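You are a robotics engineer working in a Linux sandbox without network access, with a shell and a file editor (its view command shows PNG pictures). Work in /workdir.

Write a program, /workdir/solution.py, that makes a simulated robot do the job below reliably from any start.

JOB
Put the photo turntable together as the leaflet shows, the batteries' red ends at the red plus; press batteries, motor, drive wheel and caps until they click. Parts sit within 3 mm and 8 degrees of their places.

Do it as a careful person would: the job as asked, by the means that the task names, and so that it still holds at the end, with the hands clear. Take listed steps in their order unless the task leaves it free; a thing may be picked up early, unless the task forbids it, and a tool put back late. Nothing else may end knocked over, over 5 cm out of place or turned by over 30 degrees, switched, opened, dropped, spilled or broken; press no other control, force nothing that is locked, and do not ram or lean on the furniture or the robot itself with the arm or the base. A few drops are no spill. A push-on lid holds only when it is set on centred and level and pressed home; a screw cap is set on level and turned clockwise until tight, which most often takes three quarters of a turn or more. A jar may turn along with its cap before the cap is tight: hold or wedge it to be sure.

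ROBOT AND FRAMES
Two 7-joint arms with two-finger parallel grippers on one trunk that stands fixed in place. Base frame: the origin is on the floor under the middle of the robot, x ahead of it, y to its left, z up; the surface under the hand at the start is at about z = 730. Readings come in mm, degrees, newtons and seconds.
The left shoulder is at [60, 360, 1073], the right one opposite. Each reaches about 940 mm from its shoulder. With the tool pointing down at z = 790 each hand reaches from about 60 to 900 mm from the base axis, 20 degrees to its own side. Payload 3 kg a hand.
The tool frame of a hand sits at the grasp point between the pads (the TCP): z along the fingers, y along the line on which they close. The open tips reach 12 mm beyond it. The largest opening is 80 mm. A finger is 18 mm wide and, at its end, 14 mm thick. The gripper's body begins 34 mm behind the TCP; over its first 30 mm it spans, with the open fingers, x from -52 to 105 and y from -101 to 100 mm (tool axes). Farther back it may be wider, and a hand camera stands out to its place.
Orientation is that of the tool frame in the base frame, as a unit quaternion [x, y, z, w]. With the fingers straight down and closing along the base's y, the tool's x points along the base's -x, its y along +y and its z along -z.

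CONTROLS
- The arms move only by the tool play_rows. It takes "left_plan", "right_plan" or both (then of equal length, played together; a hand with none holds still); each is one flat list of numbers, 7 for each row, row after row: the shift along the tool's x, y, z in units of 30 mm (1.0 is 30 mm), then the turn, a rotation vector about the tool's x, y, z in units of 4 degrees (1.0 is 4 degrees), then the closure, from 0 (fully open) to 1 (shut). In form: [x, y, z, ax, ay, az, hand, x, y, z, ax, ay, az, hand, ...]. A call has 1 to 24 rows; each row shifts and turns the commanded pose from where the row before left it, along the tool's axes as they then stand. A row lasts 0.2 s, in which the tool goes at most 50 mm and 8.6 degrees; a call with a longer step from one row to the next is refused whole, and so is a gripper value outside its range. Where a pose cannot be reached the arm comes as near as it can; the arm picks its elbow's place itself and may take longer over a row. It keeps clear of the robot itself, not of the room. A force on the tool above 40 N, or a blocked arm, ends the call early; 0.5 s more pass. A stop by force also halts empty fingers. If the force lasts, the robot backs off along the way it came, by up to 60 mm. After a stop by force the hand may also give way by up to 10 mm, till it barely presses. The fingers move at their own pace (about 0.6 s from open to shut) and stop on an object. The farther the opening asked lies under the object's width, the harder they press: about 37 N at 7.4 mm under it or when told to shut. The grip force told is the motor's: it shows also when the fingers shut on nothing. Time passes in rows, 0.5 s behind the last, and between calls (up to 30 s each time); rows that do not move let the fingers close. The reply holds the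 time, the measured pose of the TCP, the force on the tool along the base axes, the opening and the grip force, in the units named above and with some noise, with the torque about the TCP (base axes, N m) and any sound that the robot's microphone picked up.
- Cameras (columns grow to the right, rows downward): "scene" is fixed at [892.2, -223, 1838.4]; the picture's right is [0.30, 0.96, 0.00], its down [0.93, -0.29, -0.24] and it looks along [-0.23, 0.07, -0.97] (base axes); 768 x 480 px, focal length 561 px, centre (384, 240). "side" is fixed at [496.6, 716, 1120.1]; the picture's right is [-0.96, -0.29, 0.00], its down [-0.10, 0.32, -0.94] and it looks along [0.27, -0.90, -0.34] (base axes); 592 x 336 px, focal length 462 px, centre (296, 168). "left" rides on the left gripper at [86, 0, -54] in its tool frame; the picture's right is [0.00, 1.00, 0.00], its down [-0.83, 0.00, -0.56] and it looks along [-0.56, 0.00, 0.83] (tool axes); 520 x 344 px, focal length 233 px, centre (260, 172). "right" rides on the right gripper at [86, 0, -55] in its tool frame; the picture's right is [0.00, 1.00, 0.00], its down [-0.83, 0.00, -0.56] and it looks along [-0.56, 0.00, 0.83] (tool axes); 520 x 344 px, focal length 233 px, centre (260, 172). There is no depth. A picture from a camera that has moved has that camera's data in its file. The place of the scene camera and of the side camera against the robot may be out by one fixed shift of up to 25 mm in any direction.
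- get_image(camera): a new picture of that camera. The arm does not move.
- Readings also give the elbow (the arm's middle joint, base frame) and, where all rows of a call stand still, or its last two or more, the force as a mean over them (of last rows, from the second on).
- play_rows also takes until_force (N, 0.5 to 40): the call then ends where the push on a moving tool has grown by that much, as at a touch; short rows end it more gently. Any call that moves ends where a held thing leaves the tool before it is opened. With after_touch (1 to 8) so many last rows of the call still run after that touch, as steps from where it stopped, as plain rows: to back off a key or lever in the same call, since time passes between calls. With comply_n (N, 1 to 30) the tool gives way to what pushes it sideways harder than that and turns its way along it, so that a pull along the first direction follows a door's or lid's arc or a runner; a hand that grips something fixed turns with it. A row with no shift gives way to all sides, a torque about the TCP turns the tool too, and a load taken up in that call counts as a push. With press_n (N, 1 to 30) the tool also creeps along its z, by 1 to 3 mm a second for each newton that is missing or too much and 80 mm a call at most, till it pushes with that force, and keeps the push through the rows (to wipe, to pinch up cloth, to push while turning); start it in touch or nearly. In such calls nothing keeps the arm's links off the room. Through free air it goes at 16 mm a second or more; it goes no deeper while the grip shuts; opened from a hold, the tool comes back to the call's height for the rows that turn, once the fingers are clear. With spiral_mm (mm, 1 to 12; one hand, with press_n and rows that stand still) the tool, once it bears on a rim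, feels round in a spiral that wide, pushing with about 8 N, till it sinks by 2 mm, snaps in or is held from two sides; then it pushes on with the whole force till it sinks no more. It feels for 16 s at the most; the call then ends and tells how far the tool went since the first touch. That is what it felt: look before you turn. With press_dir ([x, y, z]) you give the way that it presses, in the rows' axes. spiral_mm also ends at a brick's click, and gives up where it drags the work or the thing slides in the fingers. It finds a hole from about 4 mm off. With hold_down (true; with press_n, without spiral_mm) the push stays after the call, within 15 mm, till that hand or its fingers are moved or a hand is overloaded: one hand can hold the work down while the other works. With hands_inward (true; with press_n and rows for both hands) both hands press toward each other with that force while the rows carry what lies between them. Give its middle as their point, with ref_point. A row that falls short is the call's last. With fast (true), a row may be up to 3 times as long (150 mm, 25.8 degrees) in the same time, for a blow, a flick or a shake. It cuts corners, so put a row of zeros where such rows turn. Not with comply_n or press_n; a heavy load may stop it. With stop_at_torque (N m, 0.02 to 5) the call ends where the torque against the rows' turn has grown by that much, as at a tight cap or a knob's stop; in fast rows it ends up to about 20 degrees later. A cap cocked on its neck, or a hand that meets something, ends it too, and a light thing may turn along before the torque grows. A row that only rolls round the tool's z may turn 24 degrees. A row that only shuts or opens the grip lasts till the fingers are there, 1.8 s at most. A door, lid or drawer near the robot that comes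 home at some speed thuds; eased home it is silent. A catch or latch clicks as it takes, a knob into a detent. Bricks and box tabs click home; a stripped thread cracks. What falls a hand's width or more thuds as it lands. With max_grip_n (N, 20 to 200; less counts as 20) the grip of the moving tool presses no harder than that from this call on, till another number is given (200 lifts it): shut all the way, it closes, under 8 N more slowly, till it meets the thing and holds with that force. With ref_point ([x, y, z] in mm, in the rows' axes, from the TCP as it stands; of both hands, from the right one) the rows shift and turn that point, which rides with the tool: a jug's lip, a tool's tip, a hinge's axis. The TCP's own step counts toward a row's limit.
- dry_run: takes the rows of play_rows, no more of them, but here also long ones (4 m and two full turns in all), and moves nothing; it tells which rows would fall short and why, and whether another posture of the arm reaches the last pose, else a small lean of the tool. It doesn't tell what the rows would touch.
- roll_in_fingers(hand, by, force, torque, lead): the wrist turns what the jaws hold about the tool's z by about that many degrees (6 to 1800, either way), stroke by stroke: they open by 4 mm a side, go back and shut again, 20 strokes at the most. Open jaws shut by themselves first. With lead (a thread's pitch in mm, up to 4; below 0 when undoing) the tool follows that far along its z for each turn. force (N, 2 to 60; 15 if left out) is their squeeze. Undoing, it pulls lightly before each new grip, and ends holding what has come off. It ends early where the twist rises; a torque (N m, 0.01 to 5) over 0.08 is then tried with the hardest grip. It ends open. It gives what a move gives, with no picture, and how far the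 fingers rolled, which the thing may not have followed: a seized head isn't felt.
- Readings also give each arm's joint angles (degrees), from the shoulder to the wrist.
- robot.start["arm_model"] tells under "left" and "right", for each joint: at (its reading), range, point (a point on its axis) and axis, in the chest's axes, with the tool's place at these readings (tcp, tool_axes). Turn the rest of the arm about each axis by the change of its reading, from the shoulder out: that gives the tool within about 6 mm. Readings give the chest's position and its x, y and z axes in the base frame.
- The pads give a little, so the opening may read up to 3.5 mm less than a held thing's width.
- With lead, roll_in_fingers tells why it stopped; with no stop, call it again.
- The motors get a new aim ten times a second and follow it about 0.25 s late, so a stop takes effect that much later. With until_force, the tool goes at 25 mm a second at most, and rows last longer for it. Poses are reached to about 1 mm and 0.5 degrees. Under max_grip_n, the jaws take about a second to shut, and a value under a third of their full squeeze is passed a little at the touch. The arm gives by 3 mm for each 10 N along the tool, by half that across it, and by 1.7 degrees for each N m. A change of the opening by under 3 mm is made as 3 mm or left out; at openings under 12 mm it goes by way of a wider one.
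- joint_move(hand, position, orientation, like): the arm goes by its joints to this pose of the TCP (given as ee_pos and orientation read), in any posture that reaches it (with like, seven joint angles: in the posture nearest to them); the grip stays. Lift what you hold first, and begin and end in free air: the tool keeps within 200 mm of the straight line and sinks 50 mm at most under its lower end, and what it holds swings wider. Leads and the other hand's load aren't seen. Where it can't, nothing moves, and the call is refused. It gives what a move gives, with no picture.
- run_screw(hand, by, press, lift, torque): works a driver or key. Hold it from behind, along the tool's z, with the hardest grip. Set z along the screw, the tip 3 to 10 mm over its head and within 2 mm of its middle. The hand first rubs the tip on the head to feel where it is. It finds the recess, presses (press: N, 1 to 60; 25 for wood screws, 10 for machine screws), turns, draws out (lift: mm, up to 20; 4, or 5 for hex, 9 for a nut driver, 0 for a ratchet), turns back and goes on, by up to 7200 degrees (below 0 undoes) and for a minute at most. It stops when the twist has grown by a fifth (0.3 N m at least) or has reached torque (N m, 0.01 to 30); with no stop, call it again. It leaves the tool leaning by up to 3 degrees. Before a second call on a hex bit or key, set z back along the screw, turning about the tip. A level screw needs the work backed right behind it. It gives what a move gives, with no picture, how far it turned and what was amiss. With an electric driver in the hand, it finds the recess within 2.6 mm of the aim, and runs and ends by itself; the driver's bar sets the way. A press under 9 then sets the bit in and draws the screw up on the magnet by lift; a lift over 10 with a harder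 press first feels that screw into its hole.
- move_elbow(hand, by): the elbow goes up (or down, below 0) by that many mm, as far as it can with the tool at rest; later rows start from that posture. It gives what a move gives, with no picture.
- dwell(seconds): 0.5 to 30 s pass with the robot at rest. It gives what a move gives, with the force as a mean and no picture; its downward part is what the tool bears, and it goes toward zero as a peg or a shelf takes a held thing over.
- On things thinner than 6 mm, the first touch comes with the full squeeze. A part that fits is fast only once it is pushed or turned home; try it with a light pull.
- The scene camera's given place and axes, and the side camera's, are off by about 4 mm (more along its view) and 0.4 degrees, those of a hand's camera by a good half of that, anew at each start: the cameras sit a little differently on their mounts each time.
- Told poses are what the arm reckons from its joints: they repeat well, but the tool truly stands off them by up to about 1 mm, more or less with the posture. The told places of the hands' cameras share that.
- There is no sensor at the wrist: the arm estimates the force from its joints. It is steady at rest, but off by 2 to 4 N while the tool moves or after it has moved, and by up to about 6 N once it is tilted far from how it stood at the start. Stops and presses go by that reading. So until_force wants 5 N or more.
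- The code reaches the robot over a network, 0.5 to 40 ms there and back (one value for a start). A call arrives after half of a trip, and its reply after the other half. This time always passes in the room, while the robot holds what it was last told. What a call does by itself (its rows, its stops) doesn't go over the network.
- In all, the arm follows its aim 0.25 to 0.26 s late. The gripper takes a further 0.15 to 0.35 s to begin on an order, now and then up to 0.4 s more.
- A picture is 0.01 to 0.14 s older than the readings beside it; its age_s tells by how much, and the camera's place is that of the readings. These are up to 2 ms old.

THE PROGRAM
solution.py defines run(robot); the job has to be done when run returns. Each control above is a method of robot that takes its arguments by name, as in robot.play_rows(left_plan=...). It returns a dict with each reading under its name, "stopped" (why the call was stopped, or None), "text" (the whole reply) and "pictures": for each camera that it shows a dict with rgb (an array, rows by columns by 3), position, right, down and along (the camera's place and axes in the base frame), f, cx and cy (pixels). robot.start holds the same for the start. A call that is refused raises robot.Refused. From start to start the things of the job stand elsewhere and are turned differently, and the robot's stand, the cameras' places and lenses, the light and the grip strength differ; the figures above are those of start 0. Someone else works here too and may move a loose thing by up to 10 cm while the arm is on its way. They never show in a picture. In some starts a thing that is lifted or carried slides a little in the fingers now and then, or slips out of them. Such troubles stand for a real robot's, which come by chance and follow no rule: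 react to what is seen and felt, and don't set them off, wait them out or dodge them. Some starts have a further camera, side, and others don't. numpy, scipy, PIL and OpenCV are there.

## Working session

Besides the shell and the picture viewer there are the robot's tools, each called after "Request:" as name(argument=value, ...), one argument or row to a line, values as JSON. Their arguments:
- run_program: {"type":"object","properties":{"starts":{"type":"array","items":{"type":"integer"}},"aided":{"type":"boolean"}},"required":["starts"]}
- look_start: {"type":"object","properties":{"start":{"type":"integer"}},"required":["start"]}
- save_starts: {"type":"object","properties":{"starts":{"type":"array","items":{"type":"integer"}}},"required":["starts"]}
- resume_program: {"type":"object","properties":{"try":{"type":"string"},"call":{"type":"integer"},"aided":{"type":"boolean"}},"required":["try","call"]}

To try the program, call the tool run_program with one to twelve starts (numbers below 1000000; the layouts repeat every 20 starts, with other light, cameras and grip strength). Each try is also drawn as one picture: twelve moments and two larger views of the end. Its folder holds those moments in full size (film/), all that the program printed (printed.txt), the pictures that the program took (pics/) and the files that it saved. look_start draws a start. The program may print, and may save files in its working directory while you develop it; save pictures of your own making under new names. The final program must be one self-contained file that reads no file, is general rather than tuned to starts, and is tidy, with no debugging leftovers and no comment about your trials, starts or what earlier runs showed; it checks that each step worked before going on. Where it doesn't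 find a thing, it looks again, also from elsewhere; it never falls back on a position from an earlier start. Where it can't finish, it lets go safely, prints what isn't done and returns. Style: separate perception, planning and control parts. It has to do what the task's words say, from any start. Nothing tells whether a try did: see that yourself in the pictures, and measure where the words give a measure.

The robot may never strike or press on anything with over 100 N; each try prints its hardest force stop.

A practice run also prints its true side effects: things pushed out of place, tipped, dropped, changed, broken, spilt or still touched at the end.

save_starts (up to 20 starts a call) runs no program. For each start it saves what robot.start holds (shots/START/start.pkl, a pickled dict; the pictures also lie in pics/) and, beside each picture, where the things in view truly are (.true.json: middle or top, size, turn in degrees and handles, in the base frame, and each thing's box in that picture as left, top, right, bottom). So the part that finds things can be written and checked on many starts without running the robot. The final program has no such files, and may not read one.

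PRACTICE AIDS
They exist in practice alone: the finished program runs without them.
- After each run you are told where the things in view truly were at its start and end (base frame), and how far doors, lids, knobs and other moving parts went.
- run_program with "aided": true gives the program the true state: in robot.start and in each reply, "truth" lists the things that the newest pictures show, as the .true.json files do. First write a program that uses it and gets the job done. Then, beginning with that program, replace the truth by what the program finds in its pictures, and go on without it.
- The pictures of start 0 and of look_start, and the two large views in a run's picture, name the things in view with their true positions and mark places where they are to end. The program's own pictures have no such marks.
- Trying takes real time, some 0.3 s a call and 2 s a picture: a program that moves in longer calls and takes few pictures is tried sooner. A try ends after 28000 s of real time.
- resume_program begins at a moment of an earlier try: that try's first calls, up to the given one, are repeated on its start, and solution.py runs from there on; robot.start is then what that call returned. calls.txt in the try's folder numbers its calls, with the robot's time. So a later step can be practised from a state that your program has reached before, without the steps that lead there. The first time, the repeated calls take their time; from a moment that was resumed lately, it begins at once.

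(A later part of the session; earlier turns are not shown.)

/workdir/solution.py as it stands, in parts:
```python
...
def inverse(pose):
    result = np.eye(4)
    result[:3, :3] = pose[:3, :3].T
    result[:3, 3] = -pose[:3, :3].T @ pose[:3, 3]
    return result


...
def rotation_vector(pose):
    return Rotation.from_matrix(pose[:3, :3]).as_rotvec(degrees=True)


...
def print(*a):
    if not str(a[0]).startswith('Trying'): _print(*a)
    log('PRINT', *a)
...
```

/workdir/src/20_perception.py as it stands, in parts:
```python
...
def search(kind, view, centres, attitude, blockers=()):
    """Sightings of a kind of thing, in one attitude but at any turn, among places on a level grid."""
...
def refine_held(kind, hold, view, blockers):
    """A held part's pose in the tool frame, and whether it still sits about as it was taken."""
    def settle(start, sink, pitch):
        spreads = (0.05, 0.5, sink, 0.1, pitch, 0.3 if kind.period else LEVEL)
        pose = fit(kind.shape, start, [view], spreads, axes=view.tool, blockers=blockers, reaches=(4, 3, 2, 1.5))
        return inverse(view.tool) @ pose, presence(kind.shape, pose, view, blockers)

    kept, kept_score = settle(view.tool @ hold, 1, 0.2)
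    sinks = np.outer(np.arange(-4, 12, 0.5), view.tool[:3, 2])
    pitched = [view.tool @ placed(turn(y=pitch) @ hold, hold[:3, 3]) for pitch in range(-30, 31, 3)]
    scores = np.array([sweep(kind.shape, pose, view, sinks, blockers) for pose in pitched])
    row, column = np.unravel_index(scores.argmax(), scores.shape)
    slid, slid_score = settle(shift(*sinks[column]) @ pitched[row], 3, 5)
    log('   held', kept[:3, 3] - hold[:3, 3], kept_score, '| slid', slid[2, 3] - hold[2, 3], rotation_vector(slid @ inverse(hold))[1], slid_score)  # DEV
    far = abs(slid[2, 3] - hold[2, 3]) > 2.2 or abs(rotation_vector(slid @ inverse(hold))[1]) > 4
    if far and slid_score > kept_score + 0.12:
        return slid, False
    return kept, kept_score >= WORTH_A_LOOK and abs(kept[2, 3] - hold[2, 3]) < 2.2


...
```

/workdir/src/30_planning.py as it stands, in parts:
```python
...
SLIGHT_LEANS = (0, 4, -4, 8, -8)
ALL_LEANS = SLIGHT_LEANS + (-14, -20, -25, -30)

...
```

```bash
cd /workdir && cat src/50_job.py; cat dev/build.sh dev/tail.py dev/sm.sh dev/lg.sh dev/st.py
```

```text
# ----------------------------------------------------------------------------
# The job
# ----------------------------------------------------------------------------

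PARKING = {"left": (520, 430, 980), "right": (520, -480, 980)}
SURVEY = ((670, -220, 975), (670, -480, 975), (670, 150, 975))
CALIBRATION_VIEWS = ((0, 0, 0), (-90, 0, 0), (0, 18, 25), (90, 0, 0), (180, -25, 0), (180, 0, 0))
PROBES = ((0, 0), (0.7, 0), (-0.7, 0), (0, 0.6), (0, -0.6), (1.4, 0), (-1.4, 0), (0.7, 0.6), (-0.7, -0.6))
ATTEMPTS = 8


def overhead(pose):
    return placed(pose, (*pose[:2, 3], TRAVEL))


class Builder:
    """Carries out the leaflet's steps."""

    def __init__(self, robot):
        self.arms = {side: Arm(robot, side) for side in ("left", "right")}
        self.left, self.right = self.arms.values()
        self.bench = Bench()
        self.steps = leaflet()
        self.last_seen = None  # where the wanted part was before it went missing
        self.base_in_doubt = True

    def park(self, arm):
        place = placed(FINGERS_DOWN, PARKING[arm.side])
        if gap(arm.aim, place) > 10:
            arm.travel(place)

    def take_turn(self, arm):
        """Clears the work place for one arm."""
        self.park(self.left if arm is self.right else self.right)

    def go_above(self, position):
        """Brings the nearer hand, wide open, to a place from which it has a broad view."""
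        arm = self.left if position[1] > 20 else self.right
        self.take_turn(arm)
        arm.travel(placed(FINGERS_DOWN, position))
        if arm.closure:
            arm.set_opening(FULL_OPENING)
        return arm

    def persist(self, action, *arguments):
        """Tries an action again and again, setting things in order after each failure."""
        for attempt in range(ATTEMPTS):
            try:
                if attempt:
                    self.free_hands()
                return action(*arguments)
            except Trouble as trouble:
                print("Trying again, as", trouble)
                last = trouble
        raise last

    # Getting ready

    def first_look(self):
        """Sets both cameras' colours, finds the base, and corrects the right camera's height by it."""
        for position in SURVEY[::-2]:
            arm = self.go_above(position)
            arm.camera.white = table_colour(arm.picture())
        for position in (SURVEY[0], (600, -120, 1000), (600, -350, 1000)):
            view = self.go_above(position).look()
            excess = self.bench.find_base(view)
            if excess is not None:
                view.camera.mount = inverse(view.tool) @ above(view.pose, -excess)
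                return
        raise Trouble("the base was not found")

    def relocate_base(self):
        """Looks at the base from above, and from higher up if it is not where it was."""
        for height in (TRAVEL + 40, TRAVEL + 150):
            x, y = self.bench.base[:2, 3]
            view = self.go_above((min(x - 50, 760), min(y, 0), height)).look()
            if self.bench.follow_base(view, span=12) or self.bench.find_base(view) is not None:
                return
        raise Trouble("the base was not found")

    def draw_base_near(self):
        """Hooks the base by its rim and draws it into the right arm's reach."""
        arm, bench = self.right, self.bench
        for _ in range(4):
            self.relocate_base()
            front, distance = plan_draw(arm.reach, bench.base, self.steps[len(bench.built):])
            if distance <= 10 or any(step.kind in BROAD for step in bench.built):
                self.base_in_doubt = False
                return
            hook = front @ shift(-70, 0, 17 + TIP) @ FINGERS_DOWN
            arm.set_opening(0)
            arm.travel(above(hook, 25))
            if bench.follow_base(arm.look()) and gap(front, bench.base) < 4 and arm.move(hook, until_force=10):
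                arm.move(hook @ shift(distance + 9), stride=6, until_force=15)
                arm.move(arm.aim @ shift(-4))
                bench.base = shift(*-distance * front[:3, 0]) @ bench.base
        raise Trouble("the base could not be drawn near")

    def calibrate(self, arm, tools, spreads):
        """Finds how an arm's camera sits from views of the base; returns the base's pose and the views."""
        self.take_turn(arm)
        views = []
        for tool in tools:
            arm.travel(tool)
            views.append(arm.look())
        mount = arm.camera.mount
        base = calibrate(arm.camera, BASE, self.bench.base, views, spreads)
        log('calibrated', arm.side, base[:3, 3], arm.camera.mount[:3, 3], [edge_match(BASE.shape, base, view) for view in views])  # DEV
        if min(edge_match(BASE.shape, base, view) for view in views) < CONVINCING - 0.05:
            arm.camera.mount = mount
            raise Trouble("the base was not seen well")
        return base, views

    def prepare(self):
        """Gets the base within reach, calibrates both cameras on it and reads its plus marks."""
        bench = self.bench
        self.draw_base_near()
        tools = [placed(hand_axes(heading, lean), (*bench.base[:2, 3], TRAVEL + height))
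                 for heading, lean, height in CALIBRATION_VIEWS]
        bench.base, views = self.calibrate(self.right, tools, (10, 10, 0.01, LEVEL, LEVEL, 5))
        self.steps = leaflet(bench.plus_sides(views))
        tools = [placed(hand_axes(heading), bench.base[:3, 3] + (-50, 100, 100)) for heading in (-45, -100)]
        self.calibrate(self.left, tools, (0.5, 0.5, 0.01, LEVEL, LEVEL, 0.2))

    def survey(self):
        views = [self.go_above(position).look() for position in SURVEY[::-1]]
        for view in views:
            self.bench.scan(view, PARTS)
        self.bench.rims = tray_rims(views)
        log('survey', [(p.kind.name, round(p.likeness, 2)) for p in self.bench.loose])  # DEV

    # Finding and taking a part

    def find(self, kind):
        """A loose part of this kind; looks where one was last seen, then everywhere."""
        bench, positions = self.bench, list(SURVEY)
        if self.last_seen is not None:
            positions.insert(0, (np.clip(self.last_seen[0] - 60, 580, 700), self.last_seen[1], 940))
        for position in positions if bench.best(kind) is None else ():
            bench.scan(self.go_above(position).look(), [kind])
            if bench.best(kind) and bench.best(kind).likeness > UNMISTAKABLE:
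                break
        if bench.best(kind) is None:
            raise Trouble("the " + kind.name + " was not found")
        return bench.best(kind)

    def observe(self, arm, part, views, span):
        """Looks at a loose part again and brings its pose up to date."""
        views.append(arm.look())
        blockers = self.bench.obstacles(but=part)
        pose = track(part.kind, part.pose, views[-1], span, span, blockers)
        pose = refine_resting(part.kind, pose, views, blockers)
        score = presence(part.kind.shape, pose, views[-1], blockers)
        log('observe', part.kind.name, pose[:3, 3], rotation_vector(pose), score)  # DEV
        mark('observe', views[-1], part.kind, pose)  # DEV
        if score < CONVINCING:
            self.bench.forget(part)
            raise Trouble("the " + part.kind.name + " is not where it was")
        part.pose = pose

    def plan(self, arm, part, place, building):
        carry = plan_carry(arm.reach, part, place, self.bench.in_the_way(part), building)
        if carry is None:
            raise Trouble("the fingers cannot get at the " + part.kind.name)
        return carry

    def take(self, arm, part, place, building):
        """Picks a part up in such a way that it can be left at this place."""
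        kind, views = part.kind, []
        self.last_seen = part.pose[:3, 3]
        self.take_turn(arm)
        arm.travel(overhead(self.plan(arm, part, place, building).take.tool))
        self.observe(arm, part, views, 10)
        carry = self.plan(arm, part, place, building)
        part.pose = carry.take.tool @ carry.hold
        log('take', heading_and_tilt(carry.take.tool), carry.take.opening, carry.take.room, carry.cost)  # DEV
        arm.set_opening(carry.take.opening)
        arm.travel(above(carry.take.tool, 22))
        self.observe(arm, part, views, 0)
        grasp = part.pose @ inverse(carry.hold)
        arm.home_in(above(grasp, 14), 2)
        if not arm.move(grasp, stride=8, until_force=10) and arm.pose[2, 3] > grasp[2, 3] + 1.5:
            self.bench.bumps.append((bump_shape(arm.opening), arm.pose))
            raise Trouble("the fingers met something beside the " + kind.name)
        log('   at grasp', arm.pose[:3, 3] - grasp[:3, 3])  # DEV
        hold = inverse(arm.pose) @ part.pose
        arm.set_opening(0)
        log('closed', arm.opening, arm.reply[arm.side + '_grip_force'])  # DEV
        if not arm.holds(carry.grip):
            arm.set_opening(carry.take.opening)
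            raise Trouble("the fingers did not close on the " + kind.name)
        arm.load = Load(part, carry.grip, shift(y=-apply(hold, carry.grip.point)[1]) @ hold)
        self.bench.forget(part)
        self.bench.bumps = []
        arm.move(above(arm.aim, 15), stride=8, rest=0)

    def check_hold(self, arm, view):
        """Measures how the load sits in the fingers; False if it has slid."""
        load = arm.load
        load.hold, firm = refine_held(load.part.kind, load.hold, view, self.bench.turntable())
        mark('hold', view, load.part.kind, view.tool @ load.hold)  # DEV
        return firm

    def set_down(self, arm, places):
        """Leaves the load at the first of these places that the hand can get at."""
        load, bench = arm.load, self.bench
        for place in places:
            approach = plan_leave(arm.reach, load.part.kind, place, load.grip, load.hold, bench.in_the_way(load.part))
            if approach and approach.room > 0:
                break
        else:
            raise Trouble("there is no free place for the " + load.part.kind.name)
        place = approach.tool @ load.hold
        arm.travel(above(approach.tool, 18))
        self.check_hold(arm, arm.look())
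        tool = place @ inverse(load.hold)
        arm.move(above(tool, 12), rest=0)
        arm.move(above(tool, -2.5), stride=3, until_force=6)
        load.part.pose = arm.pose @ load.hold
        self.last_seen = load.part.pose[:3, 3]
        log('set down', load.part.pose[:3, 3], arm.force)  # DEV
        arm.let_go()
        bench.loose.append(load.part)

    def look_for_spots(self, arm, part):
        self.take_turn(arm)
        arm.travel(placed(FINGERS_DOWN, (620, 30 if arm is self.left else -200, 980)))
        view = arm.look()
        if arm.load:
            view.blockers.append((part.kind.shape, view.tool @ arm.load.hold))
        return free_spots(part, self.right.reach, bare_places(view), self.bench)

    def bring_near(self, part):
        """Moves a part to a bare place where the right hand can take it properly."""
        arm = max(self.arms.values(), key=lambda arm: arm.reach.slack(placed(FINGERS_DOWN, part.pose[:3, 3])))
        spots = self.look_for_spots(arm, part)
        in_the_way = self.bench.in_the_way(part)
        spot = next((spot for spot in islice(spots, 12) if plan_carry(arm.reach, part, spot, in_the_way, False)), None)
        if spot is None:
            raise Trouble("the " + part.kind.name + " cannot be brought near")
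        log('spot', spot[:3, 3], rotation_vector(spot))  # DEV
        self.take(arm, part, spot, building=False)
        self.set_down(arm, [spot])

    def free_hands(self):
        """Lifts the hands clear, and sets down what one of them still holds."""
        for arm in self.arms.values():
            if arm.aim[2, 3] < TRAVEL - 25:
                arm.rise(25)
                arm.follow_reading(1.0)
            if arm.load and arm.load.part.kind in BROAD:
                self.set_down(arm, [arm.load.part.pose])
            elif arm.load:
                self.set_down(arm, chain(self.look_for_spots(arm, arm.load.part), [arm.load.part.pose]))

    # Building a part in

    def aim_at(self, step):
        """Hovers over the seat and measures part and base; returns the part's seat as it is turned now."""
        arm, bench, load = self.right, self.bench, self.right.load
        approach = plan_leave(arm.reach, step.kind, above(bench.base @ step.seat, step.release), load.grip, load.hold,
                              bench.turntable(), ROLLS)
        if approach is None:
            raise Trouble("the seat of the " + step.kind.name + " is out of reach")
        seat = inverse(bench.base) @ above(approach.tool, -step.release) @ load.hold
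        log('leave', heading_and_tilt(approach.tool), approach.cost)  # DEV
        arm.travel(above(approach.tool, step.entry - step.release + 8))
        view = arm.look()
        if not self.check_hold(arm, view):
            raise Trouble("the " + step.kind.name + " has slid in the fingers")
        if not bench.follow_base(view, [(step.kind.shape, view.tool @ load.hold)]):
            self.base_in_doubt = True
            raise Trouble("the base is not where it was")
        return seat

    def feel_in(self, step, seated):
        """Lowers the part into its guide; where it bears on the rim, lifts it and tries a little aside."""
        arm = self.right
        for index, (along, across) in enumerate(PROBES):
            target = seated @ shift(along, across)
            arm.home_in(above(target, step.entry + 1.5), 1 if index else 3)
            arm.move(above(target, max(step.entry - 4, step.release - 0.5)), stride=2)
            log('probe', along, across, arm.pose[:3, 3] - target[:3, 3], 'entry', step.entry, arm.force)  # DEV
            if arm.pose[2, 3] - target[2, 3] < max(step.entry - 2.2, step.release + 0.8):
                return target
            arm.move(above(target, step.entry + 2), rest=0)
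        raise Trouble("the " + step.kind.name + " did not go in")

    def press_with_tips(self, top):
        """Presses on a point with the shut fingers until it clicks."""
        arm = self.right
        tool = placed(hand_axes(heading_and_tilt(arm.aim)[0]), top + TIP * UP)
        arm.move(overhead(tool))
        arm.set_opening(0)
        arm.travel(above(tool, 10))
        arm.move(above(tool, -1), stride=3, until_force=6)
        arm.press_until_click()
        log('tips', arm.pose[:3, 3] - tool[:3, 3])  # DEV
        arm.rise(35)
        arm.follow_reading(1.0)
        arm.set_opening(FULL_OPENING / 2)

    def check_seat(self, step):
        arm, bench, kind = self.right, self.bench, step.kind
        view = arm.look()
        seat = bench.base @ step.seat
        pose = fit(kind.shape, seat, [view], (2, 2, 0.05, 0.2, 0.2, 3 if kind.period else LEVEL), blockers=bench.turntable())
        score = presence(kind.shape, pose, view, bench.turntable())
        error = inverse(seat) @ pose
        log('placed', pose[:3, 3] - seat[:3, 3], rotation_vector(error), score)  # DEV
        mark('placed', view, kind, pose)  # DEV
        if score < WORTH_A_LOOK or np.linalg.norm(error[:3, 3]) > 3:
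            raise Trouble("the " + kind.name + " is not in its place")

    def insert(self, step):
        arm, bench = self.right, self.bench
        step = replace(step, seat=self.aim_at(step))
        arm.clicked = False
        target = self.feel_in(step, bench.base @ step.seat @ inverse(arm.load.hold))
        pressed_in_hand = step.clicks and not step.release
        arm.move(above(target, -1 if pressed_in_hand else step.release), stride=3, until_force=8, rest=0)
        log('down', arm.pose[:3, 3] - target[:3, 3], arm.force, arm.clicked)  # DEV
        if pressed_in_hand:
            arm.press_until_click()
            log('pressed', arm.pose[:3, 3] - target[:3, 3])  # DEV
        if arm.pose[2, 3] > target[2, 3] + step.release + 2.5 and not arm.clicked:
            raise Trouble("the " + step.kind.name + " is stuck above its seat")
        arm.let_go()
        if step.clicks and not arm.clicked:
            self.press_with_tips((bench.base @ step.seat)[:3, 3] + step.kind.top * UP)
            if not arm.clicked:
                raise Trouble("the " + step.kind.name + " did not click")
        self.check_seat(step)
        bench.add(step)

    def build_in(self, step):
        bench = self.bench
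        if self.base_in_doubt:
            self.draw_base_near()
        part = self.find(step.kind)
        seat = above(bench.base @ step.seat, step.release)
        if plan_carry(self.right.reach, part, seat, bench.in_the_way(part), building=True) is None:
            self.bring_near(part)
        self.take(self.right, part, seat, building=True)
        self.insert(step)

    def build(self):
        for stage in (self.first_look, self.prepare, self.survey):
            self.persist(stage)
        for step in self.steps:
            checkpoint(self)  # DEV
            self.persist(self.build_in, step)

    def withdraw(self):
        self.free_hands()
        for arm in self.arms.values():
            self.park(arm)


def run(robot):
    builder = Builder(robot)
    try:
        builder.build()
        print("The turntable is put together.")
    except Trouble as trouble:
        left_over = [step.kind.name for step in builder.steps[len(builder.bench.built):]]
        print("Giving up, as " + str(trouble) + ". Not built in: " + ", ".join(left_over) + ".")
    try:
        builder.persist(builder.withdraw)
    except Trouble as trouble:
        print("The hands could not be withdrawn, as", trouble)
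#!/bin/bash
# build.sh final | build.sh dev [STOP_AT] [RESUME_RUN RESUME_STEP]
cd /workdir
if [ "$1" = final ]; then
  (cat src/00_head.py; for f in src/10_kit.py src/20_perception.py src/30_planning.py src/40_control.py; do echo; cat $f; [ $f != src/40_control.py ] && echo; done; cat src/50_job.py) | grep -v '# DEV$' | cat -s > /tmp/s.py
  python3 dev/tidy.py
else
  R=None; [ -n "$3" ] && R="('$3',$4)"
  (cat src/*.py dev/tail.py; echo "STOP_AT=${2:-99}; RESUME=$R; VERBOSE=${VERBOSE:-1}") > solution.py
fi
python3 -c "import ast;ast.parse(open('/workdir/solution.py').read())"


# ---- dev tail
import pickle, os, time as _time, traceback
def _f(a):
    if isinstance(a, np.ndarray): return '[' + ' '.join(f'{v:.2f}' for v in a.ravel()) + ']'
    if isinstance(a, (float, np.floating)): return f'{a:.2f}'
    if isinstance(a, (tuple, list)): return '(' + ' '.join(_f(v) for v in a) + ')'
    return str(a)
class _Proxy:
    def __init__(s, robot): s.r = robot; s.start = robot.start; s.Refused = robot.Refused; s.n = 0; s.truth = None; s.t = 0
    def __getattr__(s, name):
        def call(**k):
            s.n += 1
            r = getattr(s.r, name)(**k)
            s.truth = r.get('truth') or s.truth; s.t = r.get('time', s.t)
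            if name == 'get_image': _PICS.append((s.n, k['camera'], r.get('truth')))
            if name != 'get_image':
                st = r.get('stopped') or ''; tx = r['text']
                extra = [l for l in tx.split('\n') if l and 'joints allow' not in l and not l.startswith(('time', 'left_', 'right_', 'chest', 'stopped in row'))]
                if 'as was asked' in st: log('   ! touch')
                elif st: log('   !', st)
                if extra: log('   >', ' / '.join(extra)[:300])
            return r
        return call
_PICS = []
_P = None
_LOG = []
def log(*a): _LOG.append(' '.join([f'{_P.n if _P else 0:4d}', *map(_f, a)])); open('log.txt', 'w').write('\n'.join(_LOG) + '\n')
_print = print
def print(*a):
    if not str(a[0]).startswith('Trying'): _print(*a)
    log('PRINT', *a)
_MARKS = []
def mark(tag, view, kind, pose):
    _MARKS.append(dict(n=_P.n, tag=tag, pic=view.raw[0], opening=view.raw[1], tool=view.tool, white=view.camera.white, mount=view.camera.mount.copy(), kind=kind.name, pose=pose, truth=_P.truth))
KINDS = {k.name: k for k in PARTS}
def _state(b):
    return dict(rims=[(2*sh.solids[0][0].bounds[0,1], 2*sh.solids[0][0].bounds[1,1], p) for sh, p in b.bench.rims], base=b.bench.base, built=[(s.kind.name, s.seat) for s in b.bench.built],
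                loose=[(p.kind.name, p.pose, p.likeness) for p in b.bench.loose],
                cams={k: (a.camera.white, a.camera.mount, a.closure) for k, a in b.arms.items()},
                start={k: v for k, v in b.right.robot.start.items() if k != 'truth'} if not RESUME else None, n=_P.n)
_STATES = {}
def checkpoint(b):
    k = len(b.bench.built); _STATES[k] = _state(b); _STATES[k]['start'] = None
    log('=== step', k, b.steps[k].kind.name, 't', _P.t)
    pickle.dump(_STATES, open('states.pkl', 'wb'))
    if k >= STOP_AT: raise SystemExit
_run = run
_persist = Builder.persist
def _resume(b):
    st = pickle.load(open(f'/workdir/runs/{RESUME[0]}/states.pkl', 'rb'))[RESUME[1]]
    _P.n = st['n']
    r = _P.dwell(seconds=0.5)
    for k, a in b.arms.items():
        a.camera.white, a.camera.mount, a.closure = st['cams'][k]; a.reply = r; a.aim = a.pose
    b.bench.rims = [(rim_shape(l, w), p) for l, w, p in st.get('rims', [])]
    b.bench.base = st['base']; b.bench.loose = [Sighting(KINDS[n], p, l) for n, p, l in st['loose']]
    for s, (n, seat) in zip(b.steps, st['built']): b.bench.add(replace(s, seat=seat))
    b.base_in_doubt = False
    for step in b.steps[len(b.bench.built):]:
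        checkpoint(b); b.persist(b.build_in, step)
def run(robot):
    global _P
    _P = _Proxy(robot)
    if RESUME:
        _P.start = pickle.load(open('/workdir/shots/0/start.pkl', 'rb')); Builder.build = _resume
    try: _run(_P)
    except SystemExit: pass
    except Exception: print(traceback.format_exc()[-900:])
    log('end t', _P.t)
    pickle.dump(_MARKS, open('marks.pkl', 'wb'))
    pickle.dump(_PICS, open('truths.pkl', 'wb'))
#!/bin/bash
# summary of runs: sm.sh RUNNUMBER
for d in /workdir/runs/$1_*; do echo "## $(basename $d) $(grep -c . $d/calls.txt) calls"; awk '/=== step/{st=$4" "$5} /PRINT|  ! [^t]|heard: [^s]/{print "   [" st "]", $0}' $d/log.txt | cut -c1-${2:-150} | head -${3:-14}; done
#!/bin/bash
# compact log: lg.sh RUN [from-step] [to-step]
grep -v -e home_in -e 'at grasp' -e ' take ' -e ' leave ' -e 'closed' -e survey -e ' base ' -e '! touch' /workdir/runs/$1/log.txt | cut -c1-170 | awk '/free z/{z=$4; prev=$0; next} /observe/{ if(prev~/free z/) print $0, "fz", z; else if ($NF<0.45) print; prev=$0; next} {print; prev=$0}' | awk -v a=${2:--1} -v b=${3:-99} 'BEGIN{k=-1} /=== step/{k=$4} k>=a && k<=b'
import sys,time; sys.path.insert(0,'/workdir/dev')
from t_shots import *
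START=load('/workdir/shots/0/start.pkl'); RL,RR=Reach(START,'left'),Reach(START,'right')
def bench_of(run,k):
    st=load(f'/workdir/runs/{run}/states.pkl')[k]; b=Bench()
    b.rims=[(rim_shape(l,w),p) for l,w,p in st['rims']]; b.base=st['base']; b.loose=[Sighting(KINDS[n],p,l) for n,p,l in st['loose']]
    for s,(n,seat) in zip(leaflet(),st['built']): b.add(replace(s,seat=seat))
    return b
```

```bash
cd /workdir && python3 - <<'E'
import re
p='src/30_planning.py'; s=open(p).read()
s=s.replace("ALL_LEANS = SLIGHT_LEANS + (-14, -20, -25, -30)","ALL_LEANS = SLIGHT_LEANS + (-14, -20, -25, -30, -35, -40, -45)")
open(p,'w').write(s)
p='src/20_perception.py'; s=open(p).read()
s=s.replace("sinks = np.outer(np.arange(-4, 12, 0.5), view.tool[:3, 2])","sinks = np.outer(np.arange(-1, 12, 0.5), view.tool[:3, 2])")
s=s.replace("""    far = abs(slid[2, 3] - hold[2, 3]) > 2.2 or abs(rotation_vector(slid @ inverse(hold))[1]) > 4
    if far and slid_score > kept_score + 0.12:""","""    sunk, pitch = slid[2, 3] - hold[2, 3], rotation_vector(slid @ inverse(hold))[1]
    if sunk > -1 and (sunk > 2.2 or abs(pitch) > 4) and slid_score > kept_score + 0.15:""")
open(p,'w').write(s)
E
cat > dev/tidy.py <<'E'
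import re,ast
s=open('/tmp/s.py').read()
lines=s.split('\n'); out=[]
for l in lines:
    top = l.startswith(('def ','class ','@dataclass')) or (l.startswith('# ---') and not (out and out[-1].startswith('#')))
    if top and out and not out[-1].startswith(('@','#')):
        while out and out[-1]=='' : out.pop()
        out+=['','']
    elif l and not l.startswith((' ','#',')',']','}')) and out and out[-1]=='':
        # top-level statement after a def/class body gets two blank lines
        k=len(out)-1
        while out[k]=='': k-=1
        j=k
        while j>=0 and (out[j].startswith(' ') or out[j]==''): j-=1
        if out[j].startswith(('def ','class ')):
            while out[-1]=='' : out.pop()
            out+=['','']
    out.append(l)
s='\n'.join(out).rstrip('\n')+'\n'
ast.parse(s)
open('/workdir/solution.py','w').write(s)
for i,l in enumerate(s.split('\n'),1):
    if len(l)>120: print('long',i,len(l))
    if re.search(r'\b(log|mark|checkpoint)\(',l): print('dev',i,l)
names=re.findall(r'^\s*(?:def|class) (\w+)|^([A-Z_]+) =',s,re.M)
for a,b in names:
    n=a or b
    if len(re.findall(r'\b'+n+r'\b',s))<2 and n not in('run','__init__'): print('unused',n)
E
dev/build.sh final; wc solution.py; python3 -m pyflakes solution.py 2>&1 | head; ls runs | tail -20; cat dev/t_shots.py; ls shots/0 shots/0/pics
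```

```text
long 304 124
long 658 122
long 1540 125
unused force
 1599  8715 74559 solution.py
python3.13: No module named pyflakes
012_start26
013_start26
014_start26
015_start26
016_start26
017_start26
018_start26
019_start26
020_start101
020_start104
020_start107
020_start110
020_start112
020_start117
021_start101
021_start104
021_start107
021_start110
021_start112
021_start117
import sys,time; sys.path.insert(0,'/workdir/dev')
from ov import *
def pose_of(st,side):
    pose=shift(*st[side+'_ee_pos']); pose[:3,:3]=Rotation.from_quat(st[side+'_orientation']).as_matrix(); return pose
def startviews(n):
    st=load(f'/workdir/shots/{n}/start.pkl')
    for side in ('left','right'):
        pic=st['pictures'][side]; t=pose_of(st,side)
        yield View(pic,Camera(inverse(t)@camera_pose(pic),table_colour(st['pictures']['left'] if side=='left' else pic)),t,80)
if __name__=='__main__':
  for n in map(int,sys.argv[1:]):
    b=Bench(); b.base=shift(810,-220,730)
    v=next(startviews(n)); b.scan(v,(BATTERY,BOARD,RED_CAP,GREY_CAP,RING,CENTRE_CAP,MOTOR,BEARING,ROLLER,BUSH))
    print(n,' '.join(f'{p.kind.name[:5]}:{p.likeness:.2f}' for p in sorted(b.loose,key=lambda p:p.kind.name)))
shots/0:
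pics
start.pkl

shots/0/pics:
000_left.json
000_left.png
000_left.true.json
000_right.json
000_right.png
000_right.true.json
000_scene.json
000_scene.png
000_scene.true.json
000_side.json
000_side.png
000_side.true.json
```

```bash
cd /workdir && dev/build.sh dev && nproc
```

```text
2
```

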